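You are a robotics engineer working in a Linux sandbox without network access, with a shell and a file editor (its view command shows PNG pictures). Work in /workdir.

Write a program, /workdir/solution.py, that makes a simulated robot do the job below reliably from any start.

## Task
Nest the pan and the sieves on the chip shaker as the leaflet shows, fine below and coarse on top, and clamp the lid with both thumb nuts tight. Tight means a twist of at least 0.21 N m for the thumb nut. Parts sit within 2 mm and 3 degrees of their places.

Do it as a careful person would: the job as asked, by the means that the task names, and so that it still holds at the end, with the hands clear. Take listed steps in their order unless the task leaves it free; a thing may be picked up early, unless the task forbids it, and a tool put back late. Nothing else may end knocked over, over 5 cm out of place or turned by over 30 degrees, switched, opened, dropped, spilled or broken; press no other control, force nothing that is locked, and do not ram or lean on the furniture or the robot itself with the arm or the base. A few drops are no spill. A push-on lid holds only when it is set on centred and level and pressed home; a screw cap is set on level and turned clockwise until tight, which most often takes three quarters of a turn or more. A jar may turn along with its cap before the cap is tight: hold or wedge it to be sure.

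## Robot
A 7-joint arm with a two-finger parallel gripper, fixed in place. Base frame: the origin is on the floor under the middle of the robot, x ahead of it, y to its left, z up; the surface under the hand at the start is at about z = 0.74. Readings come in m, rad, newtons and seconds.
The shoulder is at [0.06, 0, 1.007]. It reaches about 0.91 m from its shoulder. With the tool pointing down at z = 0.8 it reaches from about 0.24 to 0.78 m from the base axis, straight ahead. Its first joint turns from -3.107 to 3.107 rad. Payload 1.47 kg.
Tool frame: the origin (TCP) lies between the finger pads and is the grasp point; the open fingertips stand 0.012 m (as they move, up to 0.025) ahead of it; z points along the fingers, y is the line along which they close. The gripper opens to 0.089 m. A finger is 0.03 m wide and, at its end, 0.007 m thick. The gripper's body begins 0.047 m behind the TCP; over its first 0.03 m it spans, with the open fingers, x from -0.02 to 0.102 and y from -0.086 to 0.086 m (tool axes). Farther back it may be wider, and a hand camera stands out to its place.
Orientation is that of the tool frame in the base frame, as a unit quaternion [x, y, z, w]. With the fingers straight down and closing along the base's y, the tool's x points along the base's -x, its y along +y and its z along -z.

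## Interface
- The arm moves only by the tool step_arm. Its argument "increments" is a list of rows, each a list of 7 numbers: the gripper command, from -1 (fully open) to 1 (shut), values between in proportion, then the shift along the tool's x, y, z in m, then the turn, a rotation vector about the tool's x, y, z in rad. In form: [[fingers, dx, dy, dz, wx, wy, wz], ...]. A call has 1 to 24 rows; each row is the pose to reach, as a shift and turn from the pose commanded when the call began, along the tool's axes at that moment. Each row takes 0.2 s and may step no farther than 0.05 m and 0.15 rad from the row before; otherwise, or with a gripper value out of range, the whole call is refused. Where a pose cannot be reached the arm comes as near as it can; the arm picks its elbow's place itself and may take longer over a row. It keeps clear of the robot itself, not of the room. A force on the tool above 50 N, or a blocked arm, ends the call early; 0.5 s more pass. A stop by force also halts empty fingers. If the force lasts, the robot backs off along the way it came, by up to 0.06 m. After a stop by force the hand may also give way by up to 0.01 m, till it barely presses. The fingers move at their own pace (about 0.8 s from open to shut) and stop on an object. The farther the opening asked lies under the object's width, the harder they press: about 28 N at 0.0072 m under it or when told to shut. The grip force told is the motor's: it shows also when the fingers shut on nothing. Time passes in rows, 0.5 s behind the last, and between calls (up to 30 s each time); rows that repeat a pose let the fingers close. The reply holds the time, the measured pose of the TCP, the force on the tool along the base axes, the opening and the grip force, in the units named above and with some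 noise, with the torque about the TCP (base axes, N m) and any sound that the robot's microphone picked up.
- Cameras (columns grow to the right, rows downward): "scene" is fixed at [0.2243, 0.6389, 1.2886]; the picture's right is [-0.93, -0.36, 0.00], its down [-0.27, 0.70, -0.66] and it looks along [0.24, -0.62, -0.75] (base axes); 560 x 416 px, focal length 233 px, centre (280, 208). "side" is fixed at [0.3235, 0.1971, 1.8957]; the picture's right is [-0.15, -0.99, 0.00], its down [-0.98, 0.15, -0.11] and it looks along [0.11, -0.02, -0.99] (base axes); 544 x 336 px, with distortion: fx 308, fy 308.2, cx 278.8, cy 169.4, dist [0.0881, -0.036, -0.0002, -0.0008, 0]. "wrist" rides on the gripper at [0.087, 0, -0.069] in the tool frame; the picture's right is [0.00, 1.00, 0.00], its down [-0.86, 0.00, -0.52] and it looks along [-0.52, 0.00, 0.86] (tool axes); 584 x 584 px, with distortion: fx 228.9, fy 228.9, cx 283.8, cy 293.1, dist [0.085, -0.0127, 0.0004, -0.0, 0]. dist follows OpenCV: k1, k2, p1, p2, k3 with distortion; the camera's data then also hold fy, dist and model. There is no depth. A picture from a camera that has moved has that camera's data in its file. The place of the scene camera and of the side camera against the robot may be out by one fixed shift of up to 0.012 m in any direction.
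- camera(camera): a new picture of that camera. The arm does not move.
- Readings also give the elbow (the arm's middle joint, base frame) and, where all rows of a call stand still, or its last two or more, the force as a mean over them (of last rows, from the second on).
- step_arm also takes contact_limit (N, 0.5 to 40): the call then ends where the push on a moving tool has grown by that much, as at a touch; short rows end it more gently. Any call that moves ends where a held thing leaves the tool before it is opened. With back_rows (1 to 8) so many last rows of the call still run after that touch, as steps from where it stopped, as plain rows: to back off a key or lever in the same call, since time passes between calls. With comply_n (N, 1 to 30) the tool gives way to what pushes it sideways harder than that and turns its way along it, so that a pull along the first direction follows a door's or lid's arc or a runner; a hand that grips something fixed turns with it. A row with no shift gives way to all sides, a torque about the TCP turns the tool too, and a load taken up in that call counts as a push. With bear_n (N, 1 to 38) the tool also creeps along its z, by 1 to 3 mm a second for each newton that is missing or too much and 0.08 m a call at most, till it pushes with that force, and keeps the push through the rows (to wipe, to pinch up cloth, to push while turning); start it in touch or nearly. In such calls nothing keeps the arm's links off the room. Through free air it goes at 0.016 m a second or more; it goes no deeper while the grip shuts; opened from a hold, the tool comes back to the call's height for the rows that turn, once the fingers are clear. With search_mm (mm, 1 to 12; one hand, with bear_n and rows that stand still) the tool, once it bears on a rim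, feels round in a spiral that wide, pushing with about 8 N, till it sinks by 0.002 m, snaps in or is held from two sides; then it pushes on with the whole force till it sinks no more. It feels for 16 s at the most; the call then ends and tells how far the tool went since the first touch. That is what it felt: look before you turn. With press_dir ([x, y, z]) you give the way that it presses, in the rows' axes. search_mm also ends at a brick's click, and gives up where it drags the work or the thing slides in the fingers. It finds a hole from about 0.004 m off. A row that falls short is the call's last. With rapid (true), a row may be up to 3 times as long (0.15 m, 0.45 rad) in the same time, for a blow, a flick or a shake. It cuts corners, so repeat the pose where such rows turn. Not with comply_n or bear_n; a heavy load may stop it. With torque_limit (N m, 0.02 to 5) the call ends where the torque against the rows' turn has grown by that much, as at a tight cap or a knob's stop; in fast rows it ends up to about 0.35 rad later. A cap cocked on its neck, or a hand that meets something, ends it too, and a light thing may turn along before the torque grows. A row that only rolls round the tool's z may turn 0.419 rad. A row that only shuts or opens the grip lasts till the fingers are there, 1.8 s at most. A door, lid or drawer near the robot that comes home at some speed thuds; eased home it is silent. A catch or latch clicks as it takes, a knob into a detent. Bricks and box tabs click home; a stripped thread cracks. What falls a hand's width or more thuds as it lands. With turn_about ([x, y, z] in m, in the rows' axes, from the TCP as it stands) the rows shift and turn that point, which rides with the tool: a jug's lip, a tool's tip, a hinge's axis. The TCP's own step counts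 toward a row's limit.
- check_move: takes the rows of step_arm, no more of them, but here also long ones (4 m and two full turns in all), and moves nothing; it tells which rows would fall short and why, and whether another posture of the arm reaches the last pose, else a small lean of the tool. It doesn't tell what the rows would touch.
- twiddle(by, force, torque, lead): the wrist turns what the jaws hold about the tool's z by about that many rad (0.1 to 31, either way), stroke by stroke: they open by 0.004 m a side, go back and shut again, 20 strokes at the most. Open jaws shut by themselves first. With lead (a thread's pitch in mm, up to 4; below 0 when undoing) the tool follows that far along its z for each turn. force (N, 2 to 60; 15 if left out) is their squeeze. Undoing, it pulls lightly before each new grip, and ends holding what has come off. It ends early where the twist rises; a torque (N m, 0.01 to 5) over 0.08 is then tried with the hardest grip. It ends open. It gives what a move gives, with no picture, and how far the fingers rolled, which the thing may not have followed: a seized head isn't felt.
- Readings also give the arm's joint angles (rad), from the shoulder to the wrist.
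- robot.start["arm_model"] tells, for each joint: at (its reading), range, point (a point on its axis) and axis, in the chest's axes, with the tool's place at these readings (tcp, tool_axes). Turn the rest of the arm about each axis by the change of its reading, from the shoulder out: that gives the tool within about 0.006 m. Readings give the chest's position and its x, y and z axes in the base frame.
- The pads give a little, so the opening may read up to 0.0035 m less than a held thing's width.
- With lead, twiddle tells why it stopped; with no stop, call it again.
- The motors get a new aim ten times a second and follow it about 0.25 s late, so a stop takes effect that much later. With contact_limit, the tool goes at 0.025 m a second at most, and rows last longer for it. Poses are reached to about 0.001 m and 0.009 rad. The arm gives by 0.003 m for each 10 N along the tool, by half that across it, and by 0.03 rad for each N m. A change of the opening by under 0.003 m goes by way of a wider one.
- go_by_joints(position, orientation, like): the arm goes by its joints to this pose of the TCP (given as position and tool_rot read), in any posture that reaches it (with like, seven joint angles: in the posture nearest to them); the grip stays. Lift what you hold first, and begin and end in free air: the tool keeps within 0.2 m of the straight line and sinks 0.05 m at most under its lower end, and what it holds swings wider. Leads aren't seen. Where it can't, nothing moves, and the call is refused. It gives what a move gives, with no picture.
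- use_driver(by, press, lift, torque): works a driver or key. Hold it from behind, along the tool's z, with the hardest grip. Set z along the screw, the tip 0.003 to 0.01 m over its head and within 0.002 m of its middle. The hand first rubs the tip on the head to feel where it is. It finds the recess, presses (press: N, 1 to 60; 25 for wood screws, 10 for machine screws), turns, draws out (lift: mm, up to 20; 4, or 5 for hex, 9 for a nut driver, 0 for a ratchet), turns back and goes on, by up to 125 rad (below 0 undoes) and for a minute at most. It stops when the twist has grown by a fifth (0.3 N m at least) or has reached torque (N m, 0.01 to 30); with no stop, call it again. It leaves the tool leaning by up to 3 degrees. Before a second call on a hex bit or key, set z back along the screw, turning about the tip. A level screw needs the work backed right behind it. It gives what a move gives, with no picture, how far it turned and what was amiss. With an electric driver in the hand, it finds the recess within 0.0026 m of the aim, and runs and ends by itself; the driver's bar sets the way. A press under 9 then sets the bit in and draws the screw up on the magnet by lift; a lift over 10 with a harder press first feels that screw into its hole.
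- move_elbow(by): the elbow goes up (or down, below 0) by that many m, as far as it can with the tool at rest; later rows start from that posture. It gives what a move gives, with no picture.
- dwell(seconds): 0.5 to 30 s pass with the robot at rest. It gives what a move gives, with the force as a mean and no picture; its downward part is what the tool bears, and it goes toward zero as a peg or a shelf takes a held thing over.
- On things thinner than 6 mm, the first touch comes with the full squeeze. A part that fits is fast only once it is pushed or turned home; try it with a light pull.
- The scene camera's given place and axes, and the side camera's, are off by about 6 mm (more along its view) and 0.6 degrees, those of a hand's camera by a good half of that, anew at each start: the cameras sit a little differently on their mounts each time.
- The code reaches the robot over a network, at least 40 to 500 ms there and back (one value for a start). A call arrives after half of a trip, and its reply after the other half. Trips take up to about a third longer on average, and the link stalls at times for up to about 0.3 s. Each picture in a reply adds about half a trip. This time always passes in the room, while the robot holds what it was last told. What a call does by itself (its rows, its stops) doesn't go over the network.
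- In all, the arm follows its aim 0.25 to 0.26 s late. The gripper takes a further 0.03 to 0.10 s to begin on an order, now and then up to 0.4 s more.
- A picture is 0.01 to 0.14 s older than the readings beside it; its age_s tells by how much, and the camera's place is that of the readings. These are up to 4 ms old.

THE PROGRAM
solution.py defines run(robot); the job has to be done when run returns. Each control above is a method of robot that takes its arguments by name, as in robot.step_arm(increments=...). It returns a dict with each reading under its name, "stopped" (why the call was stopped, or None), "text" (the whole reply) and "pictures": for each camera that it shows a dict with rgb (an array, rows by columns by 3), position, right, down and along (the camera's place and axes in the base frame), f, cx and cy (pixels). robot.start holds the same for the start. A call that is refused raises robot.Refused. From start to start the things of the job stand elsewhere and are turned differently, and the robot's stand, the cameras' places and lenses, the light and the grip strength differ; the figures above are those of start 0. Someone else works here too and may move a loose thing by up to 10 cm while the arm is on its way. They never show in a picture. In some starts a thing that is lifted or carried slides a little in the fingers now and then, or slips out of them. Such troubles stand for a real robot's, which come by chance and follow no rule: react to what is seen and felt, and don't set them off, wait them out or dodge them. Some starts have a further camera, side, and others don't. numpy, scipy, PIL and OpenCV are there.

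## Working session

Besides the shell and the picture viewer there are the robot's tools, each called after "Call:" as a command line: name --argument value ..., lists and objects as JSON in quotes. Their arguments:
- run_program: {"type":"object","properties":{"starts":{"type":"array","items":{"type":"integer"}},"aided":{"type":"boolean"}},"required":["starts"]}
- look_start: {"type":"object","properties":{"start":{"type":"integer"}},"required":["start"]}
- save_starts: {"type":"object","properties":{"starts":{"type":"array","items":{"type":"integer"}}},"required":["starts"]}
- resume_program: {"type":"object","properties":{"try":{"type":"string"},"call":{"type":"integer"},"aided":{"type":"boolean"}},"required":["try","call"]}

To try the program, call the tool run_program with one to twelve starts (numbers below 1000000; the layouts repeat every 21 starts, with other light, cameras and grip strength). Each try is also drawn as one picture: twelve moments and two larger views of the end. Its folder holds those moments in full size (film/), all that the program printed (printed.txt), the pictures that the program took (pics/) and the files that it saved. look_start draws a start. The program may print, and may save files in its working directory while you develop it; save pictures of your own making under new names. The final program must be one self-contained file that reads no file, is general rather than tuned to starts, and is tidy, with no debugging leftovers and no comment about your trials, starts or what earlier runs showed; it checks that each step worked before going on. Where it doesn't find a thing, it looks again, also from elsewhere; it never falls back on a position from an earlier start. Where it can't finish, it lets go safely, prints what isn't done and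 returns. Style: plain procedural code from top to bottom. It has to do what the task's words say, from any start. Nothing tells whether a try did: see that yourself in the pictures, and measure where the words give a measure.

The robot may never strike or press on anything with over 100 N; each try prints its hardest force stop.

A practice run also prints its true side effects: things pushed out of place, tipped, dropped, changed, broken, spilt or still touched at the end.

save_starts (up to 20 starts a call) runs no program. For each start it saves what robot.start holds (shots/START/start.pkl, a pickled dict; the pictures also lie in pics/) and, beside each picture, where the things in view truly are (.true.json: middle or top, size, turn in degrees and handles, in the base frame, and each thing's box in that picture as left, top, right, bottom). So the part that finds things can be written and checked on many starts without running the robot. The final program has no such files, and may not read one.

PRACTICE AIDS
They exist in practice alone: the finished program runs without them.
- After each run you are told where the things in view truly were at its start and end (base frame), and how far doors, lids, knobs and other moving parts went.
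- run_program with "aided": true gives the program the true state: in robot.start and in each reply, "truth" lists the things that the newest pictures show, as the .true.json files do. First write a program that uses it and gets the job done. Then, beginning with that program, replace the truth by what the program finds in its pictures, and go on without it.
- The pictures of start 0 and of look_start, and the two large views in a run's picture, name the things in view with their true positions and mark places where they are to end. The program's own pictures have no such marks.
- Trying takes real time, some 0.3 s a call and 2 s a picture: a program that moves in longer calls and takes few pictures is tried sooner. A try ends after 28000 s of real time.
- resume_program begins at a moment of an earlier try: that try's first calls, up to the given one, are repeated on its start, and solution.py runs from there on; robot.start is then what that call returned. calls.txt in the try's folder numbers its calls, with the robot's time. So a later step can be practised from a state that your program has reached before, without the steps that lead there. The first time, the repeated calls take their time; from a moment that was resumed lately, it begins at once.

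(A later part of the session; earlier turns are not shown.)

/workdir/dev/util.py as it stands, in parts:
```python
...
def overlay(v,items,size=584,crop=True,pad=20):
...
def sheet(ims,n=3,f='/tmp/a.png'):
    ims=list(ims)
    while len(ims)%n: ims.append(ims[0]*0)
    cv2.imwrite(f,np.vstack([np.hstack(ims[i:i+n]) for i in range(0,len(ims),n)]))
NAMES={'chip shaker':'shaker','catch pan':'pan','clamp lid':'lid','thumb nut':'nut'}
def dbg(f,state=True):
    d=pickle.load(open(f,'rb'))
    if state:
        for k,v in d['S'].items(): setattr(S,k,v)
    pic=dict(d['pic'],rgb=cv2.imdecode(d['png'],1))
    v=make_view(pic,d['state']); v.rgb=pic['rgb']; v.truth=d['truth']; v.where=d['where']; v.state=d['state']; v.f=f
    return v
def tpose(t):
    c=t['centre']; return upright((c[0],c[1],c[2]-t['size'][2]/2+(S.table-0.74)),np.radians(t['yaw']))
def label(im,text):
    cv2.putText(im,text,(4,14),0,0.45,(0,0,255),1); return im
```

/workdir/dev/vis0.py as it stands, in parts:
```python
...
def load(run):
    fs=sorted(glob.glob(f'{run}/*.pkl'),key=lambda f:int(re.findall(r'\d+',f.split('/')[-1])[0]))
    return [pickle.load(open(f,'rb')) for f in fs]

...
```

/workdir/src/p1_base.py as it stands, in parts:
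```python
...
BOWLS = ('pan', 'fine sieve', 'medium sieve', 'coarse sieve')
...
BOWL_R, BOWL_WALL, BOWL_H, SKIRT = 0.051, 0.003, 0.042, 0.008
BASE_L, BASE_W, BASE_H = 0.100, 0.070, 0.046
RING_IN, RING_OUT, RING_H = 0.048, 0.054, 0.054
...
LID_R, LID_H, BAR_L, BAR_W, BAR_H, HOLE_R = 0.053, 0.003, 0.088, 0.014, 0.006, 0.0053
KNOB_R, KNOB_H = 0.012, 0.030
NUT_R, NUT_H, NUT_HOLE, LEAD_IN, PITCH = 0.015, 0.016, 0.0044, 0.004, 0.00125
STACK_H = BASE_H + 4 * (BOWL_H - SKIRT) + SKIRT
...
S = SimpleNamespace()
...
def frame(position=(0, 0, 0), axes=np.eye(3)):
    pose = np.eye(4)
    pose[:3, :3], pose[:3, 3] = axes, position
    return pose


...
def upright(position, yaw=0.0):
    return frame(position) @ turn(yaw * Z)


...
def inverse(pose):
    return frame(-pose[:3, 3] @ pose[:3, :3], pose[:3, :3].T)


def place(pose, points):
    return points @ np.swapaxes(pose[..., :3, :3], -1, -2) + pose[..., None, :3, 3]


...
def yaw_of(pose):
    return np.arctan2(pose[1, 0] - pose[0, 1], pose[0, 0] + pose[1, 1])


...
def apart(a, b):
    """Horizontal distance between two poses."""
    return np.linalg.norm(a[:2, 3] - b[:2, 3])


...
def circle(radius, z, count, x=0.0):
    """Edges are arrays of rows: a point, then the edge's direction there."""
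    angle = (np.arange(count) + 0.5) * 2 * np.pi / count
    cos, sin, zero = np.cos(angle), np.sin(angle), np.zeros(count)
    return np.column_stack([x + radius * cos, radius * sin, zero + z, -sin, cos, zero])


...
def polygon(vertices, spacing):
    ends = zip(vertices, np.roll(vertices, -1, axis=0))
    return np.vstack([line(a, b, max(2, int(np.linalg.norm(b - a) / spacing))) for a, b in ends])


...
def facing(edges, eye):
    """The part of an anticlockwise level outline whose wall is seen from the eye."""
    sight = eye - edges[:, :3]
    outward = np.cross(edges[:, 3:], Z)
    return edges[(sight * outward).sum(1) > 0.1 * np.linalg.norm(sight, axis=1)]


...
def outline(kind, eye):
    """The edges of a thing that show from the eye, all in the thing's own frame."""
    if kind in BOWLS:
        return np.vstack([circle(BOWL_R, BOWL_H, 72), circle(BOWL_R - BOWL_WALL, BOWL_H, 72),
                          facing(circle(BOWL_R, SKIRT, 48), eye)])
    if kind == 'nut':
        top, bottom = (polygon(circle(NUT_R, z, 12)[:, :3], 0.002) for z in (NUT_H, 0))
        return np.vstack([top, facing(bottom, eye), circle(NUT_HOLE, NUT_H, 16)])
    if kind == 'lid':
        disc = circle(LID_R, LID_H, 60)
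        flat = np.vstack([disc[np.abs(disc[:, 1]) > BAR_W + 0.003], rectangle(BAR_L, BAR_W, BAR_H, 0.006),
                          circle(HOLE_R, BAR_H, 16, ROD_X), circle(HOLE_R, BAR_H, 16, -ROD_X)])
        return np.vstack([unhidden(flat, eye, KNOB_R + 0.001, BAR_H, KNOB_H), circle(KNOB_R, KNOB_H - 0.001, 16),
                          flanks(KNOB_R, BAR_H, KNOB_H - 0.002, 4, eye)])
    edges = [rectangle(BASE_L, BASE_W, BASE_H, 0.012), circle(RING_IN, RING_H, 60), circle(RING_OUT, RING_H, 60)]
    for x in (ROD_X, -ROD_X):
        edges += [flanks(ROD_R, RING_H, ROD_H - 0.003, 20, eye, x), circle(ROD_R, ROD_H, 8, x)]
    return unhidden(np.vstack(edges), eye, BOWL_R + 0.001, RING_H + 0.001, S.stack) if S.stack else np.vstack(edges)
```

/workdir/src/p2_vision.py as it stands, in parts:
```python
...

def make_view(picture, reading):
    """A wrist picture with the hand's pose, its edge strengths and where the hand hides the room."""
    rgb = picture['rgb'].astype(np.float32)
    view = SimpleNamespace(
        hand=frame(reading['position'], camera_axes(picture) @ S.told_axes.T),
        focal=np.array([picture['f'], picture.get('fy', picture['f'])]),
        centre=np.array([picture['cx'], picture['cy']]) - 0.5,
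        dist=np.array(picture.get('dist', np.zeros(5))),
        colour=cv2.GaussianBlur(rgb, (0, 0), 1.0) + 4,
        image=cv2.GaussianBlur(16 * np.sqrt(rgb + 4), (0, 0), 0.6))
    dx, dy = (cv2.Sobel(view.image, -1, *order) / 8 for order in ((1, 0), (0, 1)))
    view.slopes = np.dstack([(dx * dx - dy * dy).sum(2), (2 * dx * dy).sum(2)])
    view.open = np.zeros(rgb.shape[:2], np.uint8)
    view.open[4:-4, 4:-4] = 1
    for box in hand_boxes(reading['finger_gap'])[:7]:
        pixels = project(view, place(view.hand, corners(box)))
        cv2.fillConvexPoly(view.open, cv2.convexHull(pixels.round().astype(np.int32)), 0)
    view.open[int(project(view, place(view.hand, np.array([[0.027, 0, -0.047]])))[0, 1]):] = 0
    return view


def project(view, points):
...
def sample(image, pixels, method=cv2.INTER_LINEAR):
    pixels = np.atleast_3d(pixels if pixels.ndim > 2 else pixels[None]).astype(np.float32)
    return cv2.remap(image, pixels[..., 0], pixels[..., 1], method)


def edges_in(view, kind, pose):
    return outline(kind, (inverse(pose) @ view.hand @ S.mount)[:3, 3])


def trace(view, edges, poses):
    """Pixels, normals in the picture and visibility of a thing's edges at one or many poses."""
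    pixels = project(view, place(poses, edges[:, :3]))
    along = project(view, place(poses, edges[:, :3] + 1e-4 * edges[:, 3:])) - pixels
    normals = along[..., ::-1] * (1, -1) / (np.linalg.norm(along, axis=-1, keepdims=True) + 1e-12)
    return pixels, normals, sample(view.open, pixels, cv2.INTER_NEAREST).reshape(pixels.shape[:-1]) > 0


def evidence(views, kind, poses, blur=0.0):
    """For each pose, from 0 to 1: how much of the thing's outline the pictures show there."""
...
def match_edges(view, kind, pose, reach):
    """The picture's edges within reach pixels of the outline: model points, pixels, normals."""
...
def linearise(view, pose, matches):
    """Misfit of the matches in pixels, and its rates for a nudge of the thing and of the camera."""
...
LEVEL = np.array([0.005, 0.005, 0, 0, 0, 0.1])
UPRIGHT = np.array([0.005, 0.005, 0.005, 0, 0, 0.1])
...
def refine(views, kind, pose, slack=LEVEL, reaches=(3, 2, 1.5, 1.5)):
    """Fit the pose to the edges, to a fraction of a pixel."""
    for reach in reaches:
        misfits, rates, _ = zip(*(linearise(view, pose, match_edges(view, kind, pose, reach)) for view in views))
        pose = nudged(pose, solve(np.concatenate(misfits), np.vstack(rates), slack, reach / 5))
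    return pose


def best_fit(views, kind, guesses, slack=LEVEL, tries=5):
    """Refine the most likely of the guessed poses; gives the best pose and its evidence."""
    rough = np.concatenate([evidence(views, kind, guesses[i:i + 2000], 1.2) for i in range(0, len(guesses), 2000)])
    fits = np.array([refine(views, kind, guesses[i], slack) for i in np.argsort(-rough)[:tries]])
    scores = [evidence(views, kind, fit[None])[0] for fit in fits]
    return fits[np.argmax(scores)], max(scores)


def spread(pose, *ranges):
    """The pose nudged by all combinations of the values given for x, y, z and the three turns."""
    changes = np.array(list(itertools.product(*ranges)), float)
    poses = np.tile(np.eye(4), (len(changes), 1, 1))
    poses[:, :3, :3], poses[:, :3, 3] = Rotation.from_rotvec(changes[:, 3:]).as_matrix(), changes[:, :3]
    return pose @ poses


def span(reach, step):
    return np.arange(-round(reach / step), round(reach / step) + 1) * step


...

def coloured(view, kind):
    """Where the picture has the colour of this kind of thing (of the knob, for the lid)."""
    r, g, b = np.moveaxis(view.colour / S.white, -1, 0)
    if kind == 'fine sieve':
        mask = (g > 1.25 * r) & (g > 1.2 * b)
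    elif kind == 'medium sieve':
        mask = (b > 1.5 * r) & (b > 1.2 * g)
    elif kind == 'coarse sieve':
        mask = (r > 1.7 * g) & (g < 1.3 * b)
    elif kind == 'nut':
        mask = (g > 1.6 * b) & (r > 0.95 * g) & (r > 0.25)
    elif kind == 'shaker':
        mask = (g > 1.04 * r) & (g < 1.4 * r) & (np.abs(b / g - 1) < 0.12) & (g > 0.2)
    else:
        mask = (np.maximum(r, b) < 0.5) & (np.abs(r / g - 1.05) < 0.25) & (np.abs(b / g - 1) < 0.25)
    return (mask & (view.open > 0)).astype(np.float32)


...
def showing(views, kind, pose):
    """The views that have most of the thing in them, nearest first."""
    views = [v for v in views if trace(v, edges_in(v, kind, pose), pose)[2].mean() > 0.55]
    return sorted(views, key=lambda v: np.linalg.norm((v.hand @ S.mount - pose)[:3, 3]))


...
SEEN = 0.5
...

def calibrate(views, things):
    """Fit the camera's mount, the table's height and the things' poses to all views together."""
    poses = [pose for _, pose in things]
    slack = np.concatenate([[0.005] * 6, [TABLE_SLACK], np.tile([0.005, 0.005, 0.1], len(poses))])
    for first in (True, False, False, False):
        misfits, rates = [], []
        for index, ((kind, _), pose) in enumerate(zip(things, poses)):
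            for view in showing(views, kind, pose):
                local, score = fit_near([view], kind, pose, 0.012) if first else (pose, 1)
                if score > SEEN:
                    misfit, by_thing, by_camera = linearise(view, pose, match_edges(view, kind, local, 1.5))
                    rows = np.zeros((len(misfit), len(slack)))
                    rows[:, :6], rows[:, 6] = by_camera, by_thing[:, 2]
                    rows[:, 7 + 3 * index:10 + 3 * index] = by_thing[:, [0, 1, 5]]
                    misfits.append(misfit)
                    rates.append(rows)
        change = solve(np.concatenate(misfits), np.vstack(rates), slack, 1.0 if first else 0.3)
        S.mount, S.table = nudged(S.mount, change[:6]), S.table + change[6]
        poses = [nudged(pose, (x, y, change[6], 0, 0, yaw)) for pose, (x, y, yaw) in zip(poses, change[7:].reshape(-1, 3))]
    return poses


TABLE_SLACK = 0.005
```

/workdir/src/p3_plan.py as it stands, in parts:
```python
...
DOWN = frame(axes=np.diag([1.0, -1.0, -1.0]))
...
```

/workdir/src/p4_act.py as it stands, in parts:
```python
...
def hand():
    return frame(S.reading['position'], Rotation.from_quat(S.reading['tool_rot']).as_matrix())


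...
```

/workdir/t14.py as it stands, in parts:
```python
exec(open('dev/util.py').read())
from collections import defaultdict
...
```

View /tmp/a.png

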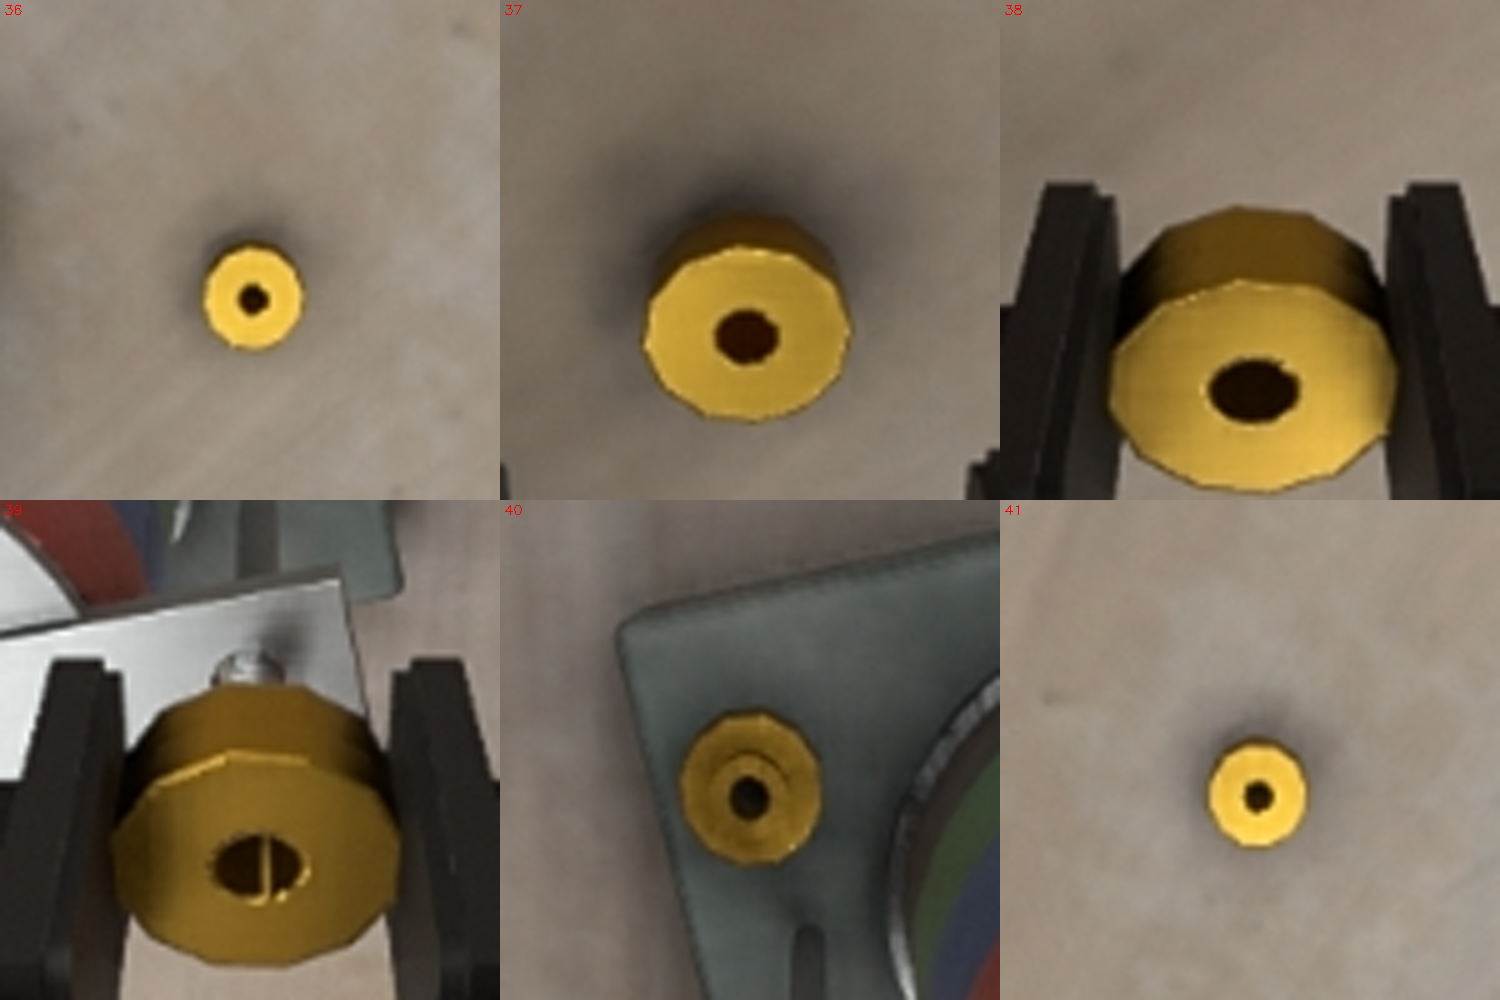

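```bash
cd /workdir; cat > /tmp/s.py <<'E'
exec(open('dev/util.py').read())
from scipy.optimize import minimize
P=dict(R=0.015,low=0.006,hole=0.0044)
_o=outline
def outline(kind,eye):
    if kind!='nut': return _o(kind,eye)
    top, bottom = (polygon(circle(P['R'], z, 12)[:, :3], 0.002) for z in (NUT_H, P['low']))
    return np.vstack([top, facing(bottom, eye), circle(P['hole'], NUT_H, 16)])
ims=[]
for s,n in ((5,37),(5,38),(5,39),(5,42),(5,43),(5,44)):
    v=dbg(f'runs/012_start{s}/v{n:03d}.pkl')
    ts=[t for t in v.truth if t['name']=='thumb nut']; t=min(ts,key=lambda t:np.linalg.norm(np.array(t['centre'])-v.hand[:3,3]))
    S.table=0.74
    p=tpose(t)
    if S.held: p=frame(t['centre'],(v.hand@DOWN)[:3,:3])@frame((0,0,-0.008))
    print(n,t['centre'],t['yaw'],t['tilt'],'hand yaw',np.degrees(yaw_of(v.hand@DOWN)))
    for low in (0.003,0.004,0.005,0.006,0.007):
        P['low']=low
        q,sc=best_fit([v],'nut',spread(p,span(.003,.001),span(.002,.001),[0],[0],[0],span(.26,.087)),UPRIGHT if S.held else LEVEL)
        m=match_edges(v,'nut',q,1.5); mis=linearise(v,q,m)[0]
        print('   low',low,'d mm',(q-p)[:3,3]*1000,'yaw',round(np.degrees(yaw_of(q))%30,1),round(t['yaw']%30,1),'sc',round(sc,3),'rms',np.sqrt(np.mean(mis**2)).round(2),len(mis))
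        if low==0.006: ims.append(overlay(v,[('nut',q)],500))
sheet(ims)
E
python3 /tmp/s.py
```

```text
37 [0.37, -0.309, 0.748] -35.0 0 hand yaw -41.10059564836586
   low 0.003 d mm [0.5891 0.8562 0.    ] yaw 7.3 25.0 sc 0.803 rms 0.62 64
   low 0.004 d mm [0.5744 0.8843 0.    ] yaw 7.9 25.0 sc 0.809 rms 0.47 64
   low 0.005 d mm [0.6208 0.8278 0.    ] yaw 8.7 25.0 sc 0.812 rms 0.44 64
   low 0.006 d mm [0.8137 0.7794 0.    ] yaw 7.2 25.0 sc 0.812 rms 0.44 64
   low 0.007 d mm [1.1511 0.4129 0.    ] yaw 14.9 25.0 sc 0.807 rms 0.59 67
38 [0.371, -0.308, 0.804] -34.0 1 hand yaw -40.65111509559148
   low 0.003 d mm [-3.6438  3.785  -5.6212] yaw 11.6 26.0 sc 0.859 rms 0.62 57
   low 0.004 d mm [-2.9735  3.1981 -4.904 ] yaw 11.3 26.0 sc 0.87 rms 0.39 56
   low 0.005 d mm [-1.7959  2.1007 -3.5297] yaw 11.2 26.0 sc 0.873 rms 0.31 56
   low 0.006 d mm [ 0.4646  0.2099 -0.484 ] yaw 12.6 26.0 sc 0.851 rms 0.43 55
   low 0.007 d mm [ 0.7511 -0.131  -0.0723] yaw 2.7 26.0 sc 0.844 rms 0.7 51
39 [0.579, -0.142, 0.978] 104.0 8 hand yaw 92.44445900844934
   low 0.003 d mm [-0.8437 -3.3589 -5.3195] yaw 4.0 14.0 sc 0.791 rms 0.57 55
   low 0.004 d mm [-0.8125 -2.2629 -4.1673] yaw 28.1 14.0 sc 0.82 rms 0.52 57
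   low 0.005 d mm [-0.9663 -0.4185 -2.2864] yaw 0.3 14.0 sc 0.851 rms 0.37 54
   low 0.006 d mm [-1.056   0.5504 -1.2617] yaw 28.7 14.0 sc 0.859 rms 0.35 54
   low 0.007 d mm [-1.0851  0.9972 -0.7554] yaw 28.3 14.0 sc 0.855 rms 0.62 53
42 [0.32, -0.405, 0.748] -169.0 0 hand yaw -59.861505535670574
   low 0.003 d mm [-0.2896  0.6192  0.    ] yaw 27.0 11.0 sc 0.816 rms 0.64 67
   low 0.004 d mm [-0.2371  0.6837  0.    ] yaw 26.6 11.0 sc 0.821 rms 0.51 67
   low 0.005 d mm [-0.2572  0.4888  0.    ] yaw 26.5 11.0 sc 0.826 rms 0.46 67
   low 0.006 d mm [-0.1734  0.1787  0.    ] yaw 25.2 11.0 sc 0.828 rms 0.52 67
   low 0.007 d mm [ 0.0123 -0.045   0.    ] yaw 20.8 11.0 sc 0.827 rms 0.58 64
43 [0.32, -0.405, 0.801] -168.0 0 hand yaw -59.84935658575789
   low 0.003 d mm [-0.9015  3.0683 -4.4568] yaw 8.5 12.0 sc 0.822 rms 0.73 54
   low 0.004 d mm [-0.0517  1.7705 -2.7511] yaw 26.9 12.0 sc 0.867 rms 0.46 54
   low 0.005 d mm [ 0.479   0.8657 -1.8544] yaw 26.4 12.0 sc 0.875 rms 0.25 55
   low 0.006 d mm [ 1.1223 -0.0843 -0.8711] yaw 26.9 12.0 sc 0.873 rms 0.33 53
   low 0.007 d mm [ 1.1247 -0.1405 -0.8204] yaw 26.4 12.0 sc 0.853 rms 0.73 54
44 [0.439, -0.178, 0.975] -25.0 7 hand yaw 82.97343415794383
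   low 0.003 d mm [-0.3697 -3.3285 -4.5578] yaw 19.0 5.0 sc 0.802 rms 0.69 55
   low 0.004 d mm [-0.2097 -1.7662 -2.9954] yaw 22.7 5.0 sc 0.868 rms 0.53 55
   low 0.005 d mm [-0.1099 -0.2803 -1.4095] yaw 22.3 5.0 sc 0.88 rms 0.38 54
   low 0.006 d mm [-0.0471  0.6589 -0.3792] yaw 19.1 5.0 sc 0.885 rms 0.34 53
   low 0.007 d mm [ 0.0061  0.9412 -0.0527] yaw 18.9 5.0 sc 0.874 rms 0.63 53
```

View /tmp/a.png

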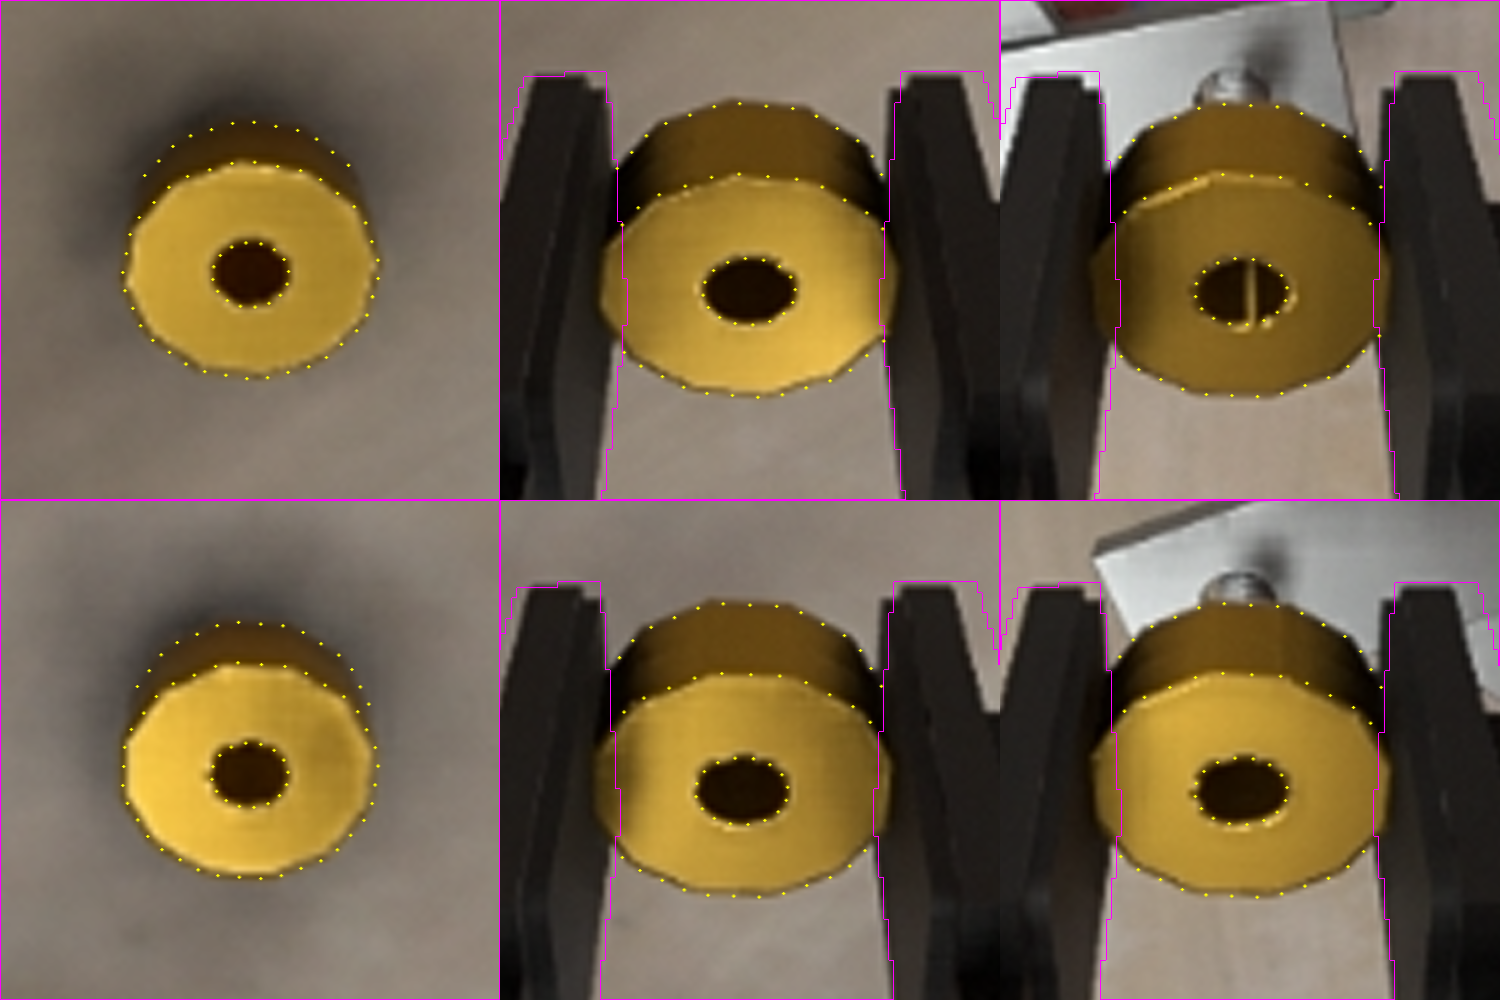

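```bash
cd /workdir; grep -l "thud" runs/012_*/trace.txt; grep -c "Lost" runs/012_*/trace.txt; grep -h "Lost" runs/012_*/trace.txt | head -20
cat > /tmp/s.py <<'E'
exec(open('dev/util.py').read())
from collections import defaultdict
rec=defaultdict(list)
for s in range(12):
    fs=sorted(glob.glob(f'runs/012_start{s}/v*.pkl'))
    last=pickle.load(open(fs[-1],'rb'))['S']
    for f in fs[:30]:
        v=dbg(f)
        if S.held: continue
        S.mount=last['mount']; S.table=last['table']
        for t in v.truth:
            kind=NAMES.get(t['name'],t['name'])
            if kind=='leaflet' or t['foot_top_z'][0]>0.741 or t['tilt']>2: continue
            p=tpose(t)
            if not showing([v],kind,p): continue
            p=refine([v],kind,p)
            def col(r,z):
                px=project(v,place(p,circle(r,z,36)[:,:3])); ok=sample(v.open,px)[0]>0
                return np.median(sample(v.colour,px)[0][ok],0) if ok.any() else np.full(3,np.nan)
            r,z={'nut':(0.0095,NUT_H),'lid':(0.006,KNOB_H),'shaker':(0.064,BASE_H)}.get(kind,(0.0495,0.035))
            rec[kind].append((*col(r,z),*col(0.03,0.008 if kind!='lid' else 0.003),s))
pickle.dump(dict(rec),open('/tmp/col.pkl','wb'))
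for k,r in rec.items():
    a=np.array(r); a=a[~np.isnan(a).any(1)]; print(k,len(a))
    for n,x in (('r/g',a[:,0]/a[:,1]),('b/g',a[:,2]/a[:,1]),('max',a[:,:3].max(1)),('floor',a[:,3:6].mean(1))): print('   ',n,np.percentile(x,[0,1,10,50,90,99,100]).round(2))
E
python3 /tmp/s.py
```

```text
runs/012_start5/trace.txt
runs/012_start0/trace.txt:0
runs/012_start1/trace.txt:1
runs/012_start10/trace.txt:0
runs/012_start11/trace.txt:0
runs/012_start2/trace.txt:0
runs/012_start3/trace.txt:0
runs/012_start4/trace.txt:0
runs/012_start5/trace.txt:0
runs/012_start6/trace.txt:1
runs/012_start7/trace.txt:0
runs/012_start8/trace.txt:0
runs/012_start9/trace.txt:0
 142.5 #96    ! grasp Lost()
  68.8 #28     ! grasp Lost()
shaker 138
    r/g [0.86 0.89 0.93 0.96 0.99 1.01 1.02]
    b/g [0.88 0.91 0.94 0.97 1.02 1.05 1.12]
    max [ 53.3   66.32  80.84 107.09 135.3  156.23 160.48]
    floor [ 42.33  45.22  65.58 105.01 137.29 161.25 165.49]
pan 82
    r/g [1.   1.01 1.02 1.06 1.11 1.16 1.17]
    b/g [0.88 0.88 0.92 0.95 0.99 1.01 1.03]
    max [ 48.4   48.41  51.52  69.27  91.59 102.94 113.41]
    floor [35.59 38.46 50.39 68.11 80.17 92.5  93.93]
medium sieve 75
    r/g [0.7  0.74 0.79 0.82 0.91 0.99 1.03]
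    b/g [1.18 1.19 1.28 1.4  1.48 1.56 1.59]
    max [ 71.04  74.23  90.56 116.17 138.15 153.25 154.45]
    floor [ 61.24  62.01  67.53  86.72 127.14 152.24 155.5 ]
lid 118
    r/g [0.99 0.99 1.   1.03 1.05 1.22 1.25]
    b/g [0.9  0.92 0.96 0.99 1.03 1.06 1.06]
    max [ 57.68  58.35  67.84  82.68 102.56 150.28 169.2 ]
    floor [ 83.    97.36 137.66 190.32 252.28 258.56 258.7 ]
nut 310
    r/g [1.   1.   1.07 1.27 1.53 1.65 2.46]
    b/g [0.26 0.29 0.33 0.42 0.62 0.82 1.02]
    max [ 87.97  99.25 126.54 190.41 255.84 258.78 258.86]
    floor [ 28.3  115.9  136.16 159.17 177.76 198.25 200.24]
fine sieve 100
    r/g [0.61 0.67 0.68 0.76 0.84 0.88 0.88]
    b/g [0.64 0.64 0.66 0.73 0.79 0.82 0.83]
    max [ 58.27  58.68  74.67 105.98 131.18 146.85 147.35]
    floor [ 48.26  55.74  69.44  92.43 140.05 187.08 191.81]
coarse sieve 102
    r/g [1.39 1.43 1.71 2.16 2.42 2.54 2.66]
    b/g [0.8  0.82 0.85 0.89 0.92 0.96 0.96]
    max [ 89.53  92.18 113.76 138.5  163.41 185.16 187.09]
    floor [ 52.96  56.75  70.42  87.7  103.39 117.19 123.21]
```

```bash
cd /workdir; for s in 0 1 2 3 4 6 7 8 9 10 11; do echo "== $s"; grep -B8 "Lost" runs/012_start$s/trace.txt | cut -c1-200; done; python3 - <<'E'
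import pickle,glob,numpy as np
for s in range(12):
    seen={}
    for f in sorted(glob.glob(f'/workdir/runs/012_start{s}/v*.pkl')):
        d=pickle.load(open(f,'rb'))
        for t in d['truth']:
            if t['foot_top_z'][0]<0.742:
                L=seen.setdefault(t['name'],[])
                if all(np.linalg.norm(np.subtract(t['centre'],c))>0.003 for c,_ in L): L.append((t['centre'],f[-7:-4]))
    print(s,{k:v for k,v in seen.items() if len(v)>(2 if 'nut' in k else 1)})
E
```

```text
== 0
== 1
 136.2 #92     < choose_grip [medium sieve, <0.8278 0.0926 0.7402 y-0.2 t0.0>, <0.4830 0.2939 0.8542 y45.8 t0.0>] = way(<0.7799 0.0799 0.7842 y-75.2 t5.7 v> c0.036)
 136.2 #92    < locate  = [<0.8278 0.0926 0.7402 y-0.2 t0.0>, way(<0.7799 0.0799 0.7842 y-75.2 t5.7 v> c0.036)]
 136.2 #92    > grasp [medium sieve, <0.8278 0.0926 0.7402 y-0.2 t0.0>, way(<0.7799 0.0799 0.7842 y-75.2 t5.7 v> c0.036)]
 139.5 #93     step 2  <0.7798 0.0800 1.0305 y-75.1 t15.0 v> F [0.4, 0.1, 0.1] M [-0.07, -0.01, 0.03] g 0.034 j3 -0.014  mean force: [-0.05, 0.13, 0.15]
 140.3 #94     go_b 0  <0.7798 0.0800 1.0305 y-75.1 t15.0 v> F [1.4, -0.3, -0.2] M [0.01, 0.06, -0.03] g 0.034 j3 -0.014  
 142.5 #95     step 8  <0.7799 0.0792 0.8382 y-75.0 t5.8 v> F [-0.4, 0.1, 0.0] M [-0.02, 0.0, 0.06] g 0.034 j3 -0.021  
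 142.5 #96     look 19  medium sieve[0.844, 0.146, 0.761]y-142.0t0
 142.5 #96     < best_fit  = [<0.8311 0.0997 0.7402 y-0.2 t0.0>, 0.2535]
 142.5 #96    ! grasp Lost()
== 2
== 3
== 4
== 6
  58.9 #21      < best_fit  = [<0.7671 -0.3072 0.7391 y11.6 t0.0>, 0.7762]
  60.3 #22      step 2  <0.7667 -0.3047 0.8054 y-64.3 t22.6 v> F [-1.1, -1.1, 0.2] M [-0.02, -0.04, 0.0] g 0.048 j3 -0.033  
  62.5 #23      step 8 {'contact_limit': 4} <0.7671 -0.3050 0.7741 y-64.2 t22.8 v> F [-0.1, -0.6, 0.7] M [-0.03, 0.0, 0.0] g 0.048 j3 -0.047  
  63.6 #24      step 2  <0.7652 -0.3056 0.7689 y-64.8 t23.1 v> F [-1.3, -0.5, -0.9] M [0.01, -0.02, -0.02] g 0.048 j3 -0.051  
  64.6 #25      step 2  <0.7671 -0.3050 0.7709 y-64.7 t22.9 v> F [-0.4, 1.1, 0.3] M [0.03, 0.0, 0.0] g 0.048 j3 -0.051  
  65.7 #26      step 2  <0.7657 -0.3054 0.7694 y-64.4 t23.1 v> F [0.3, 0.2, 0.8] M [0.02, -0.02, -0.02] g 0.048 j3 -0.049  
  67.1 #27      step 2  <0.7657 -0.3054 0.7693 y-64.4 t23.1 v> F [-0.1, 0.3, 0.7] M [0.02, -0.01, 0.0] g 0.0301 j3 -0.049  mean force: [0.17, -0.07, 0.23]
  68.8 #28      step 5  <0.7678 -0.3049 0.8249 y-64.7 t23.0 v> F [0.3, -0.1, 0.2] M [-0.01, -0.02, 0.02] g 0.0001 j3 -0.047  
  68.8 #28     ! grasp Lost()
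== 7
== 8
== 9
== 10
== 11
0 {}
1 {'medium sieve': [([0.828, 0.092, 0.761], '000'), ([0.844, 0.146, 0.761], '019'), ([0.847, 0.154, 0.761], '020')]}
2 {}
3 {}
4 {}
5 {'chip shaker': [([0.509, -0.169, 0.844], '000'), ([0.502, -0.155, 0.844], '048')], 'thumb nut': [([0.37, -0.309, 0.748], '000'), ([0.32, -0.405, 0.748], '000'), ([0.281, -0.202, 0.748], '045')]}
6 {'thumb nut': [([0.424, -0.154, 0.748], '000'), ([0.767, -0.307, 0.748], '000'), ([0.476, -0.41, 0.748], '012')]}
7 {}
8 {}
9 {}
10 {}
11 {}
```

```bash
cd /workdir; cp -r src /tmp/src_012; python3 - <<'E'
import re
p='src/p1_base.py'; s=open(p).read()
s=s.replace("NUT_R, NUT_H, NUT_HOLE, LEAD_IN, PITCH = 0.015, 0.016, 0.0044, 0.004, 0.00125",
"NUT_R, NUT_H, BOSS_H, NUT_HOLE, LEAD_IN, PITCH = 0.015, 0.016, 0.006, 0.0044, 0.004, 0.00125")
s=s.replace("for z in (NUT_H, 0))","for z in (NUT_H, BOSS_H))")
open(p,'w').write(s)

p='src/p2_vision.py'; s=open(p).read()
s=s.replace('''        colour=cv2.GaussianBlur(rgb, (0, 0), 1.0) + 4,
        image=cv2.GaussianBlur(16 * np.sqrt(rgb + 4), (0, 0), 0.6))
    dx, dy = (cv2.Sobel(view.image, -1, *order) / 8 for order in ((1, 0), (0, 1)))
    view.slopes = np.dstack([(dx * dx - dy * dy).sum(2), (2 * dx * dy).sum(2)])
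''','''        colour=cv2.GaussianBlur(rgb, (0, 0), 0.6) + 4,
        image=cv2.GaussianBlur(16 * np.sqrt(rgb + 4), (0, 0), 0.6),
        gap=reading['finger_gap'])
    view.slopes = slopes_of(view.image)
''')
s=s.replace('''def make_view(picture''','''def slopes_of(image):
    """Squared colour gradients as two channels, with the doubled angle, so that an edge's sign does not count."""
    dx, dy = (cv2.Sobel(image, -1, *order) / 8 for order in ((1, 0), (0, 1)))
    return np.dstack([(dx * dx - dy * dy).sum(2), (2 * dx * dy).sum(2)])


def make_view(picture''')
s=s.replace('''    pixels = project(view, place(poses, edges[:, :3]))
    along''','''    points = place(poses, edges[:, :3])
    pixels = project(view, points)
    along''')
s=s.replace('''    return pixels, normals, sample(view.open, pixels, cv2.INTER_NEAREST).reshape(pixels.shape[:-1]) > 0
''','''    seen = sample(view.open, pixels, cv2.INTER_NEAREST).reshape(pixels.shape[:-1]) > 0
    if view.gap > 0.02:
        seen |= (np.abs(place(inverse(view.hand), points) - 0.015 * Z) < (0.025, view.gap / 2 + 0.001, 0.025)).all(-1)
    return pixels, normals, seen
''')
a=s.index('def coloured(view'); b=s.index('def calibrate(')
s=s[:a]+'''SEEN = 0.48

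# Red and blue, each over green, of the bowls' walls.
HUES = {'pan': (1.06, 0.95), 'fine sieve': (0.80, 0.77), 'medium sieve': (0.85, 1.33), 'coarse sieve': (1.9, 0.89)}


def rings(view, radius, height, count):
    """Places on the table over which the picture shows a level ring of this radius at this height."""
    cell = 0.002 if radius < 0.02 else 0.003
    camera = (view.hand @ S.mount)[:3, 3]
    offsets = span(min(0.7, 2.0 * (camera[2] - S.table)), cell)
    grid = np.dstack([*np.meshgrid(camera[0] + offsets, camera[1] + offsets), np.full([len(offsets)] * 2, S.table + height)])
    pixels = project(view, grid)
    slopes = slopes_of(sample(view.image, pixels))
    slopes *= (sample(view.open, pixels, cv2.INTER_NEAREST) / (np.linalg.norm(slopes, axis=2) + 40))[..., None]
    xs, ys = np.meshgrid(*[span(radius + 4 * cell, cell)] * 2)
    ring = np.exp(-0.5 * ((np.hypot(xs, ys) - radius) / cell) ** 2)
    response = sum(cv2.filter2D(slopes[..., i], -1, ring * wave(2 * np.arctan2(ys, xs)) / ring.sum())
                   for i, wave in enumerate((np.cos, np.sin)))
    peaks = (response == cv2.dilate(response, np.ones((9, 9)))) & (response > 0.17)
    peaks &= np.linalg.norm(grid[..., :2] - S.shoulder[:2], axis=2) > 0.15
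    return [upright(spot - height * Z) for spot in grid[peaks][np.argsort(-response[peaks])[:count]]]


def showing(views, kind, pose):
    """The views that have most of the thing in them, nearest first."""
    views = [v for v in views if trace(v, edges_in(v, kind, pose), pose)[2].mean() > 0.55]
    return sorted(views, key=lambda v: np.linalg.norm((v.hand @ S.mount - pose)[:3, 3]))


def fit_near(views, kind, pose, reach, yaws=(0,)):
    """The best pose on the table within reach of this one, and its evidence."""
    offsets = span(reach, 0.002 if kind == 'nut' else 0.003)
    return best_fit(views, kind, spread(pose, offsets, offsets, [0], [0], [0], yaws), tries=3)


def colour_of(view, pose, radius, height):
    """The typical colour along a level circle on the thing's axis."""
    pixels = project(view, place(pose, circle(radius, height, 36)[:, :3]))
    colours = sample(view.colour, pixels)[sample(view.open, pixels, cv2.INTER_NEAREST) > 0]
    return np.median(colours, axis=0) if len(colours) else np.ones(3)


def right_colour(view, kind, pose):
    """Whether the picture has this kind's colours at the pose."""
    if kind == 'nut':
        red, green, blue = colour_of(view, pose, 0.0095, NUT_H)
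        return blue < 0.72 * green and red > 0.95 * green
    if kind == 'lid':
        knob, plate = colour_of(view, pose, 0.006, KNOB_H), colour_of(view, pose, 0.04, LID_H)
        return knob.sum() < 0.75 * plate.sum() and max(np.ptp(np.log(colour)) for colour in (knob, plate)) < 0.3
    if kind == 'shaker':
        red, green, blue = colour_of(view, pose, 0.064, BASE_H)
        return 0.8 < red / green < 1.08 and 0.83 < blue / green < 1.17
    wall = colour_of(view, pose, BOWL_R - BOWL_WALL / 2, BOWL_H - 0.007)
    hue = min(HUES, key=lambda name: np.linalg.norm(np.log(wall[::2] / wall[1] / HUES[name])))
    dark = max(wall.sum(), colour_of(view, pose, 0.03, SKIRT).sum()) < 0.7 * np.median(view.colour[::8, ::8].sum(2))
    return hue == kind and (dark or kind != 'pan')


def find(views, kind):
    """The poses of the things of a kind that stand on the table in these views, surest first."""
    ring = {'nut': (NUT_R, NUT_H), 'lid': (LID_R, LID_H),
            'shaker': (BOWL_R, max(S.stack, RING_H))}.get(kind, (BOWL_R - BOWL_WALL / 2, BOWL_H))
    yaws = span(np.pi / 2, 0.05) if kind in ('lid', 'shaker') else [0]
    found = []
    for view in views:
        if ring not in view.rings:
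            view.rings[ring] = rings(view, *ring, 12)
        for spot in view.rings[ring]:
            clear = kind == 'shaker' or S.shaker is None or apart(spot, S.shaker) > 0.075
            if clear and showing([view], kind, spot) and right_colour(view, kind, spot):
                pose, score = fit_near([view], kind, spot, 0.003, yaws)
                if score > SEEN and right_colour(view, kind, pose):
                    found.append((score, pose))
    poses = []
    for _, pose in sorted(found, key=lambda item: -item[0]):
        if all(apart(pose, other) > 0.025 for other in poses):
            poses.append(pose)
    return poses


'''+s[b:]
s=s.replace("        gap=reading['finger_gap'])","        gap=reading['finger_gap'], rings={})")
s=s.replace("[TABLE_SLACK]","[0.005]").replace("\n\nTABLE_SLACK = 0.005\n","")
open(p,'w').write(s)
E
cat > t15.py <<'E'
exec(open('dev/util.py').read())
from collections import defaultdict
runs=sorted(glob.glob(sys.argv[1])); stride=int(sys.argv[2])
miss=defaultdict(list); false=defaultdict(list); n=defaultdict(int); err=defaultdict(list); t0=time.time(); nv=0
for r in runs:
    fs=sorted(glob.glob(r+'/v*.pkl'))
    last=pickle.load(open(fs[-1],'rb'))['S']
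    for f in fs[:40:stride]:
        v=dbg(f)
        if S.held or v.hand[2,3]<0.98 or not v.truth: continue
        nv+=1
        if len(sys.argv)>3: S.mount=last['mount']; S.table=last['table']
        sh=S.shaker=last['shaker']
        for kind in ('shaker',*BOWLS,'lid','nut'):
            tr=[tpose(t) for t in v.truth if NAMES.get(t['name'],t['name'])==kind and t['foot_top_z'][0]<0.742 and t['tilt']<3]
            got=find([v],kind)
            for p in tr:
                if not showing([v],kind,p): continue
                n[kind]+=1
                d=[apart(p,q) for q in got]
                if not d or min(d)>0.012: miss[kind].append((f,p,round(np.linalg.norm((v.hand@S.mount-p)[:3,3]),2)))
                else: err[kind].append(min(d))
            for i,q in enumerate(got):
                if all(apart(p,q)>0.012 for p in tr): false[kind].append((f,q,(i,round(evidence([v],kind,q[None])[0],2))))
print('views',nv,'s/view',(time.time()-t0)/nv)
for k in n: print(k,n[k],'miss',len(miss[k]),'false',len(false[k]),'err',np.percentile(err[k],[50,95,100])*1000,[m[2] for m in miss[k]],[m[2] for m in false[k]])
pickle.dump((dict(miss),dict(false)),open('/tmp/mf.pkl','wb'))
E
python3 t15.py 'runs/012_*' 1
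```

```text
views 247 s/view 2.21466849400447
shaker 162 miss 10 false 13 err [ 1.6936  7.7764 10.91  ] [np.float64(0.57), np.float64(0.74), np.float64(0.62), np.float64(0.33), np.float64(0.33), np.float64(0.48), np.float64(0.53), np.float64(0.43), np.float64(0.6), np.float64(0.73)] [(0, np.float64(0.69)), (0, np.float64(0.66)), (1, np.float64(0.5)), (0, np.float64(0.51)), (1, np.float64(0.53)), (1, np.float64(0.52)), (1, np.float64(0.53)), (1, np.float64(0.52)), (1, np.float64(0.53)), (1, np.float64(0.5)), (0, np.float64(0.49)), (0, np.float64(0.56)), (0, np.float64(0.73))]
pan 82 miss 3 false 116 err [ 3.5441  9.3503 11.3218] [np.float64(0.43), np.float64(0.38), np.float64(0.58)] [(1, np.float64(0.6)), (2, np.float64(0.57)), (0, np.float64(0.49)), (0, np.float64(0.55)), (1, np.float64(0.59)), (1, np.float64(0.56)), (1, np.float64(0.55)), (1, np.float64(0.54)), (1, np.float64(0.5)), (0, np.float64(0.49)), (0, np.float64(0.57)), (0, np.float64(0.56)), (0, np.float64(0.57)), (1, np.float64(0.57)), (2, np.float64(0.57)), (1, np.float64(0.54)), (2, np.float64(0.5)), (1, np.float64(0.51)), (2, np.float64(0.48)), (1, np.float64(0.54)), (0, np.float64(0.53)), (0, np.float64(0.53)), (0, np.float64(0.58)), (1, np.float64(0.52)), (0, np.float64(0.49)), (0, np.float64(0.55)), (0, np.float64(0.54)), (0, np.float64(0.54)), (1, np.float64(0.59)), (2, np.float64(0.54)), (1, np.float64(0.6)), (1, np.float64(0.56)), (2, np.float64(0.5)), (3, np.float64(0.5)), (0, np.float64(0.57)), (1, np.float64(0.49)), (1, np.float64(0.59)), (1, np.float64(0.56)), (0, np.float64(0.54)), (1, np.float64(0.59)), (1, np.float64(0.61)), (2, np.float64(0.56)), (0, np.float64(0.53)), (1, np.float64(0.57)), (1, np.float64(0.59)), (1, np.float64(0.56)), (1, np.float64(0.58)), (1, np.float64(0.59)), (2, np.float64(0.56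)), (0, np.float64(0.53)), (1, np.float64(0.59)), (1, np.float64(0.59)), (2, np.float64(0.56)), (0, np.float64(0.51)), (1, np.float64(0.58)), (2, np.float64(0.57)), (1, np.float64(0.6)), (0, np.float64(0.57)), (1, np.float64(0.59)), (0, np.float64(0.52)), (0, np.float64(0.56)), (0, np.float64(0.56)), (0, np.float64(0.58)), (0, np.float64(0.56)), (0, np.float64(0.56)), (1, np.float64(0.56)), (0, np.float64(0.53)), (0, np.float64(0.58)), (0, np.float64(0.58)), (1, np.float64(0.58)), (0, np.float64(0.58)), (0, np.float64(0.57)), (1, np.float64(0.57)), (0, np.float64(0.57)), (0, np.float64(0.59)), (1, np.float64(0.58)), (0, np.float64(0.58)), (0, np.float64(0.56)), (0, np.float64(0.57)), (1, np.float64(0.57)), (0, np.float64(0.57)), (0, np.float64(0.58)), (0, np.float64(0.58)), (1, np.float64(0.57)), (0, np.float64(0.57)), (0, np.float64(0.58)), (1, np.float64(0.57)), (0, np.float64(0.57)), (1, np.float64(0.54)), (1, np.float64(0.54)), (1, np.float64(0.5)), (2, np.float64(0.5)), (1, np.float64(0.49)), (0, np.float64(0.54)), (1, np.float64(0.64)), (2, np.float64(0.56)), (0, np.float64(0.53)), (1, np.float64(0.53)), (0, np.float64(0.54)), (1, np.float64(0.59)), (1, np.float64(0.5)), (1, np.float64(0.48)), (1, np.float64(0.55)), (1, np.float64(0.5)), (0, np.float64(0.53)), (1, np.float64(0.54)), (1, np.float64(0.58)), (0, np.float64(0.71)), (1, np.float64(0.59)), (2, np.float64(0.53)), (0, np.float64(0.5)), (0, np.float64(0.5)), (1, np.float64(0.58)), (0, np.float64(0.5)), (1, np.float64(0.61)), (1, np.float64(0.6))]
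medium sieve 87 miss 2 false 4 err [1.4734 8.2538 9.8003] [np.float64(0.67), np.float64(0.57)] [(0, np.float64(0.5)), (0, np.float64(0.53)), (0, np.float64(0.5)), (1, np.float64(0.5))]
lid 144 miss 9 false 4 err [ 1.6931  7.3242 11.1613] [np.float64(0.61), np.float64(0.51), np.float64(0.51), np.float64(0.51), np.float64(0.73), np.float64(0.49), np.float64(0.61), np.float64(0.57), np.float64(0.62)] [(0, np.float64(0.55)), (0, np.float64(0.72)), (1, np.float64(0.51)), (0, np.float64(0.53))]
nut 386 miss 16 false 22 err [ 1.3004  7.8733 11.0664] [np.float64(0.8), np.float64(0.71), np.float64(0.71), np.float64(0.71), np.float64(0.68), np.float64(0.39), np.float64(0.57), np.float64(0.78), np.float64(0.43), np.float64(0.68), np.float64(0.46), np.float64(0.74), np.float64(0.69), np.float64(0.79), np.float64(0.57), np.float64(0.77)] [(1, np.float64(0.54)), (0, np.float64(0.6)), (0, np.float64(0.62)), (2, np.float64(0.63)), (1, np.float64(0.57)), (1, np.float64(0.48)), (1, np.float64(0.51)), (0, np.float64(0.49)), (2, np.float64(0.52)), (1, np.float64(0.5)), (1, np.float64(0.53)), (2, np.float64(0.7)), (2, np.float64(0.53)), (0, np.float64(0.55)), (0, np.float64(0.51)), (1, np.float64(0.51)), (2, np.float64(0.64)), (1, np.float64(0.5)), (1, np.float64(0.77)), (0, np.float64(0.78)), (1, np.float64(0.77)), (0, np.float64(0.82))]
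fine sieve 102 miss 7 false 5 err [ 3.4439  6.9624 11.1645] [np.float64(0.5), np.float64(0.52), np.float64(0.49), np.float64(0.66), np.float64(0.87), np.float64(0.61), np.float64(0.63)] [(0, np.float64(0.8)), (0, np.float64(0.73)), (0, np.float64(0.55)), (0, np.float64(0.55)), (0, np.float64(0.74))]
coarse sieve 136 miss 7 false 7 err [ 1.4246  8.3048 10.8222] [np.float64(0.72), np.float64(0.65), np.float64(0.42), np.float64(0.51), np.float64(0.56), np.float64(0.5), np.float64(0.5)] [(0, np.float64(0.51)), (1, np.float64(0.59)), (0, np.float64(0.76)), (1, np.float64(0.58)), (1, np.float64(0.59)), (1, np.float64(0.56)), (0, np.float64(0.66))]
```

```bash
cd /workdir; cat > t16.py <<'E'
exec(open('dev/util.py').read())
miss,false=pickle.load(open('/tmp/mf.pkl','rb'))
D=miss if sys.argv[1]=='miss' else false
ims=[]
for k,L in D.items():
    m=int(sys.argv[2]) if k!='pan' else 2*int(sys.argv[2])
    for f,p,x in L[::max(1,len(L)//m)][:m]:
        v=dbg(f); ims.append(label(overlay(v,[(k,p)],250,pad=25),f'{k[:6]} {f[9:-4]} {float(np.ravel(x)[-1]):.2f}'))
sheet(ims,7)
E
python3 t16.py false 5
```

```text
(no output)
```

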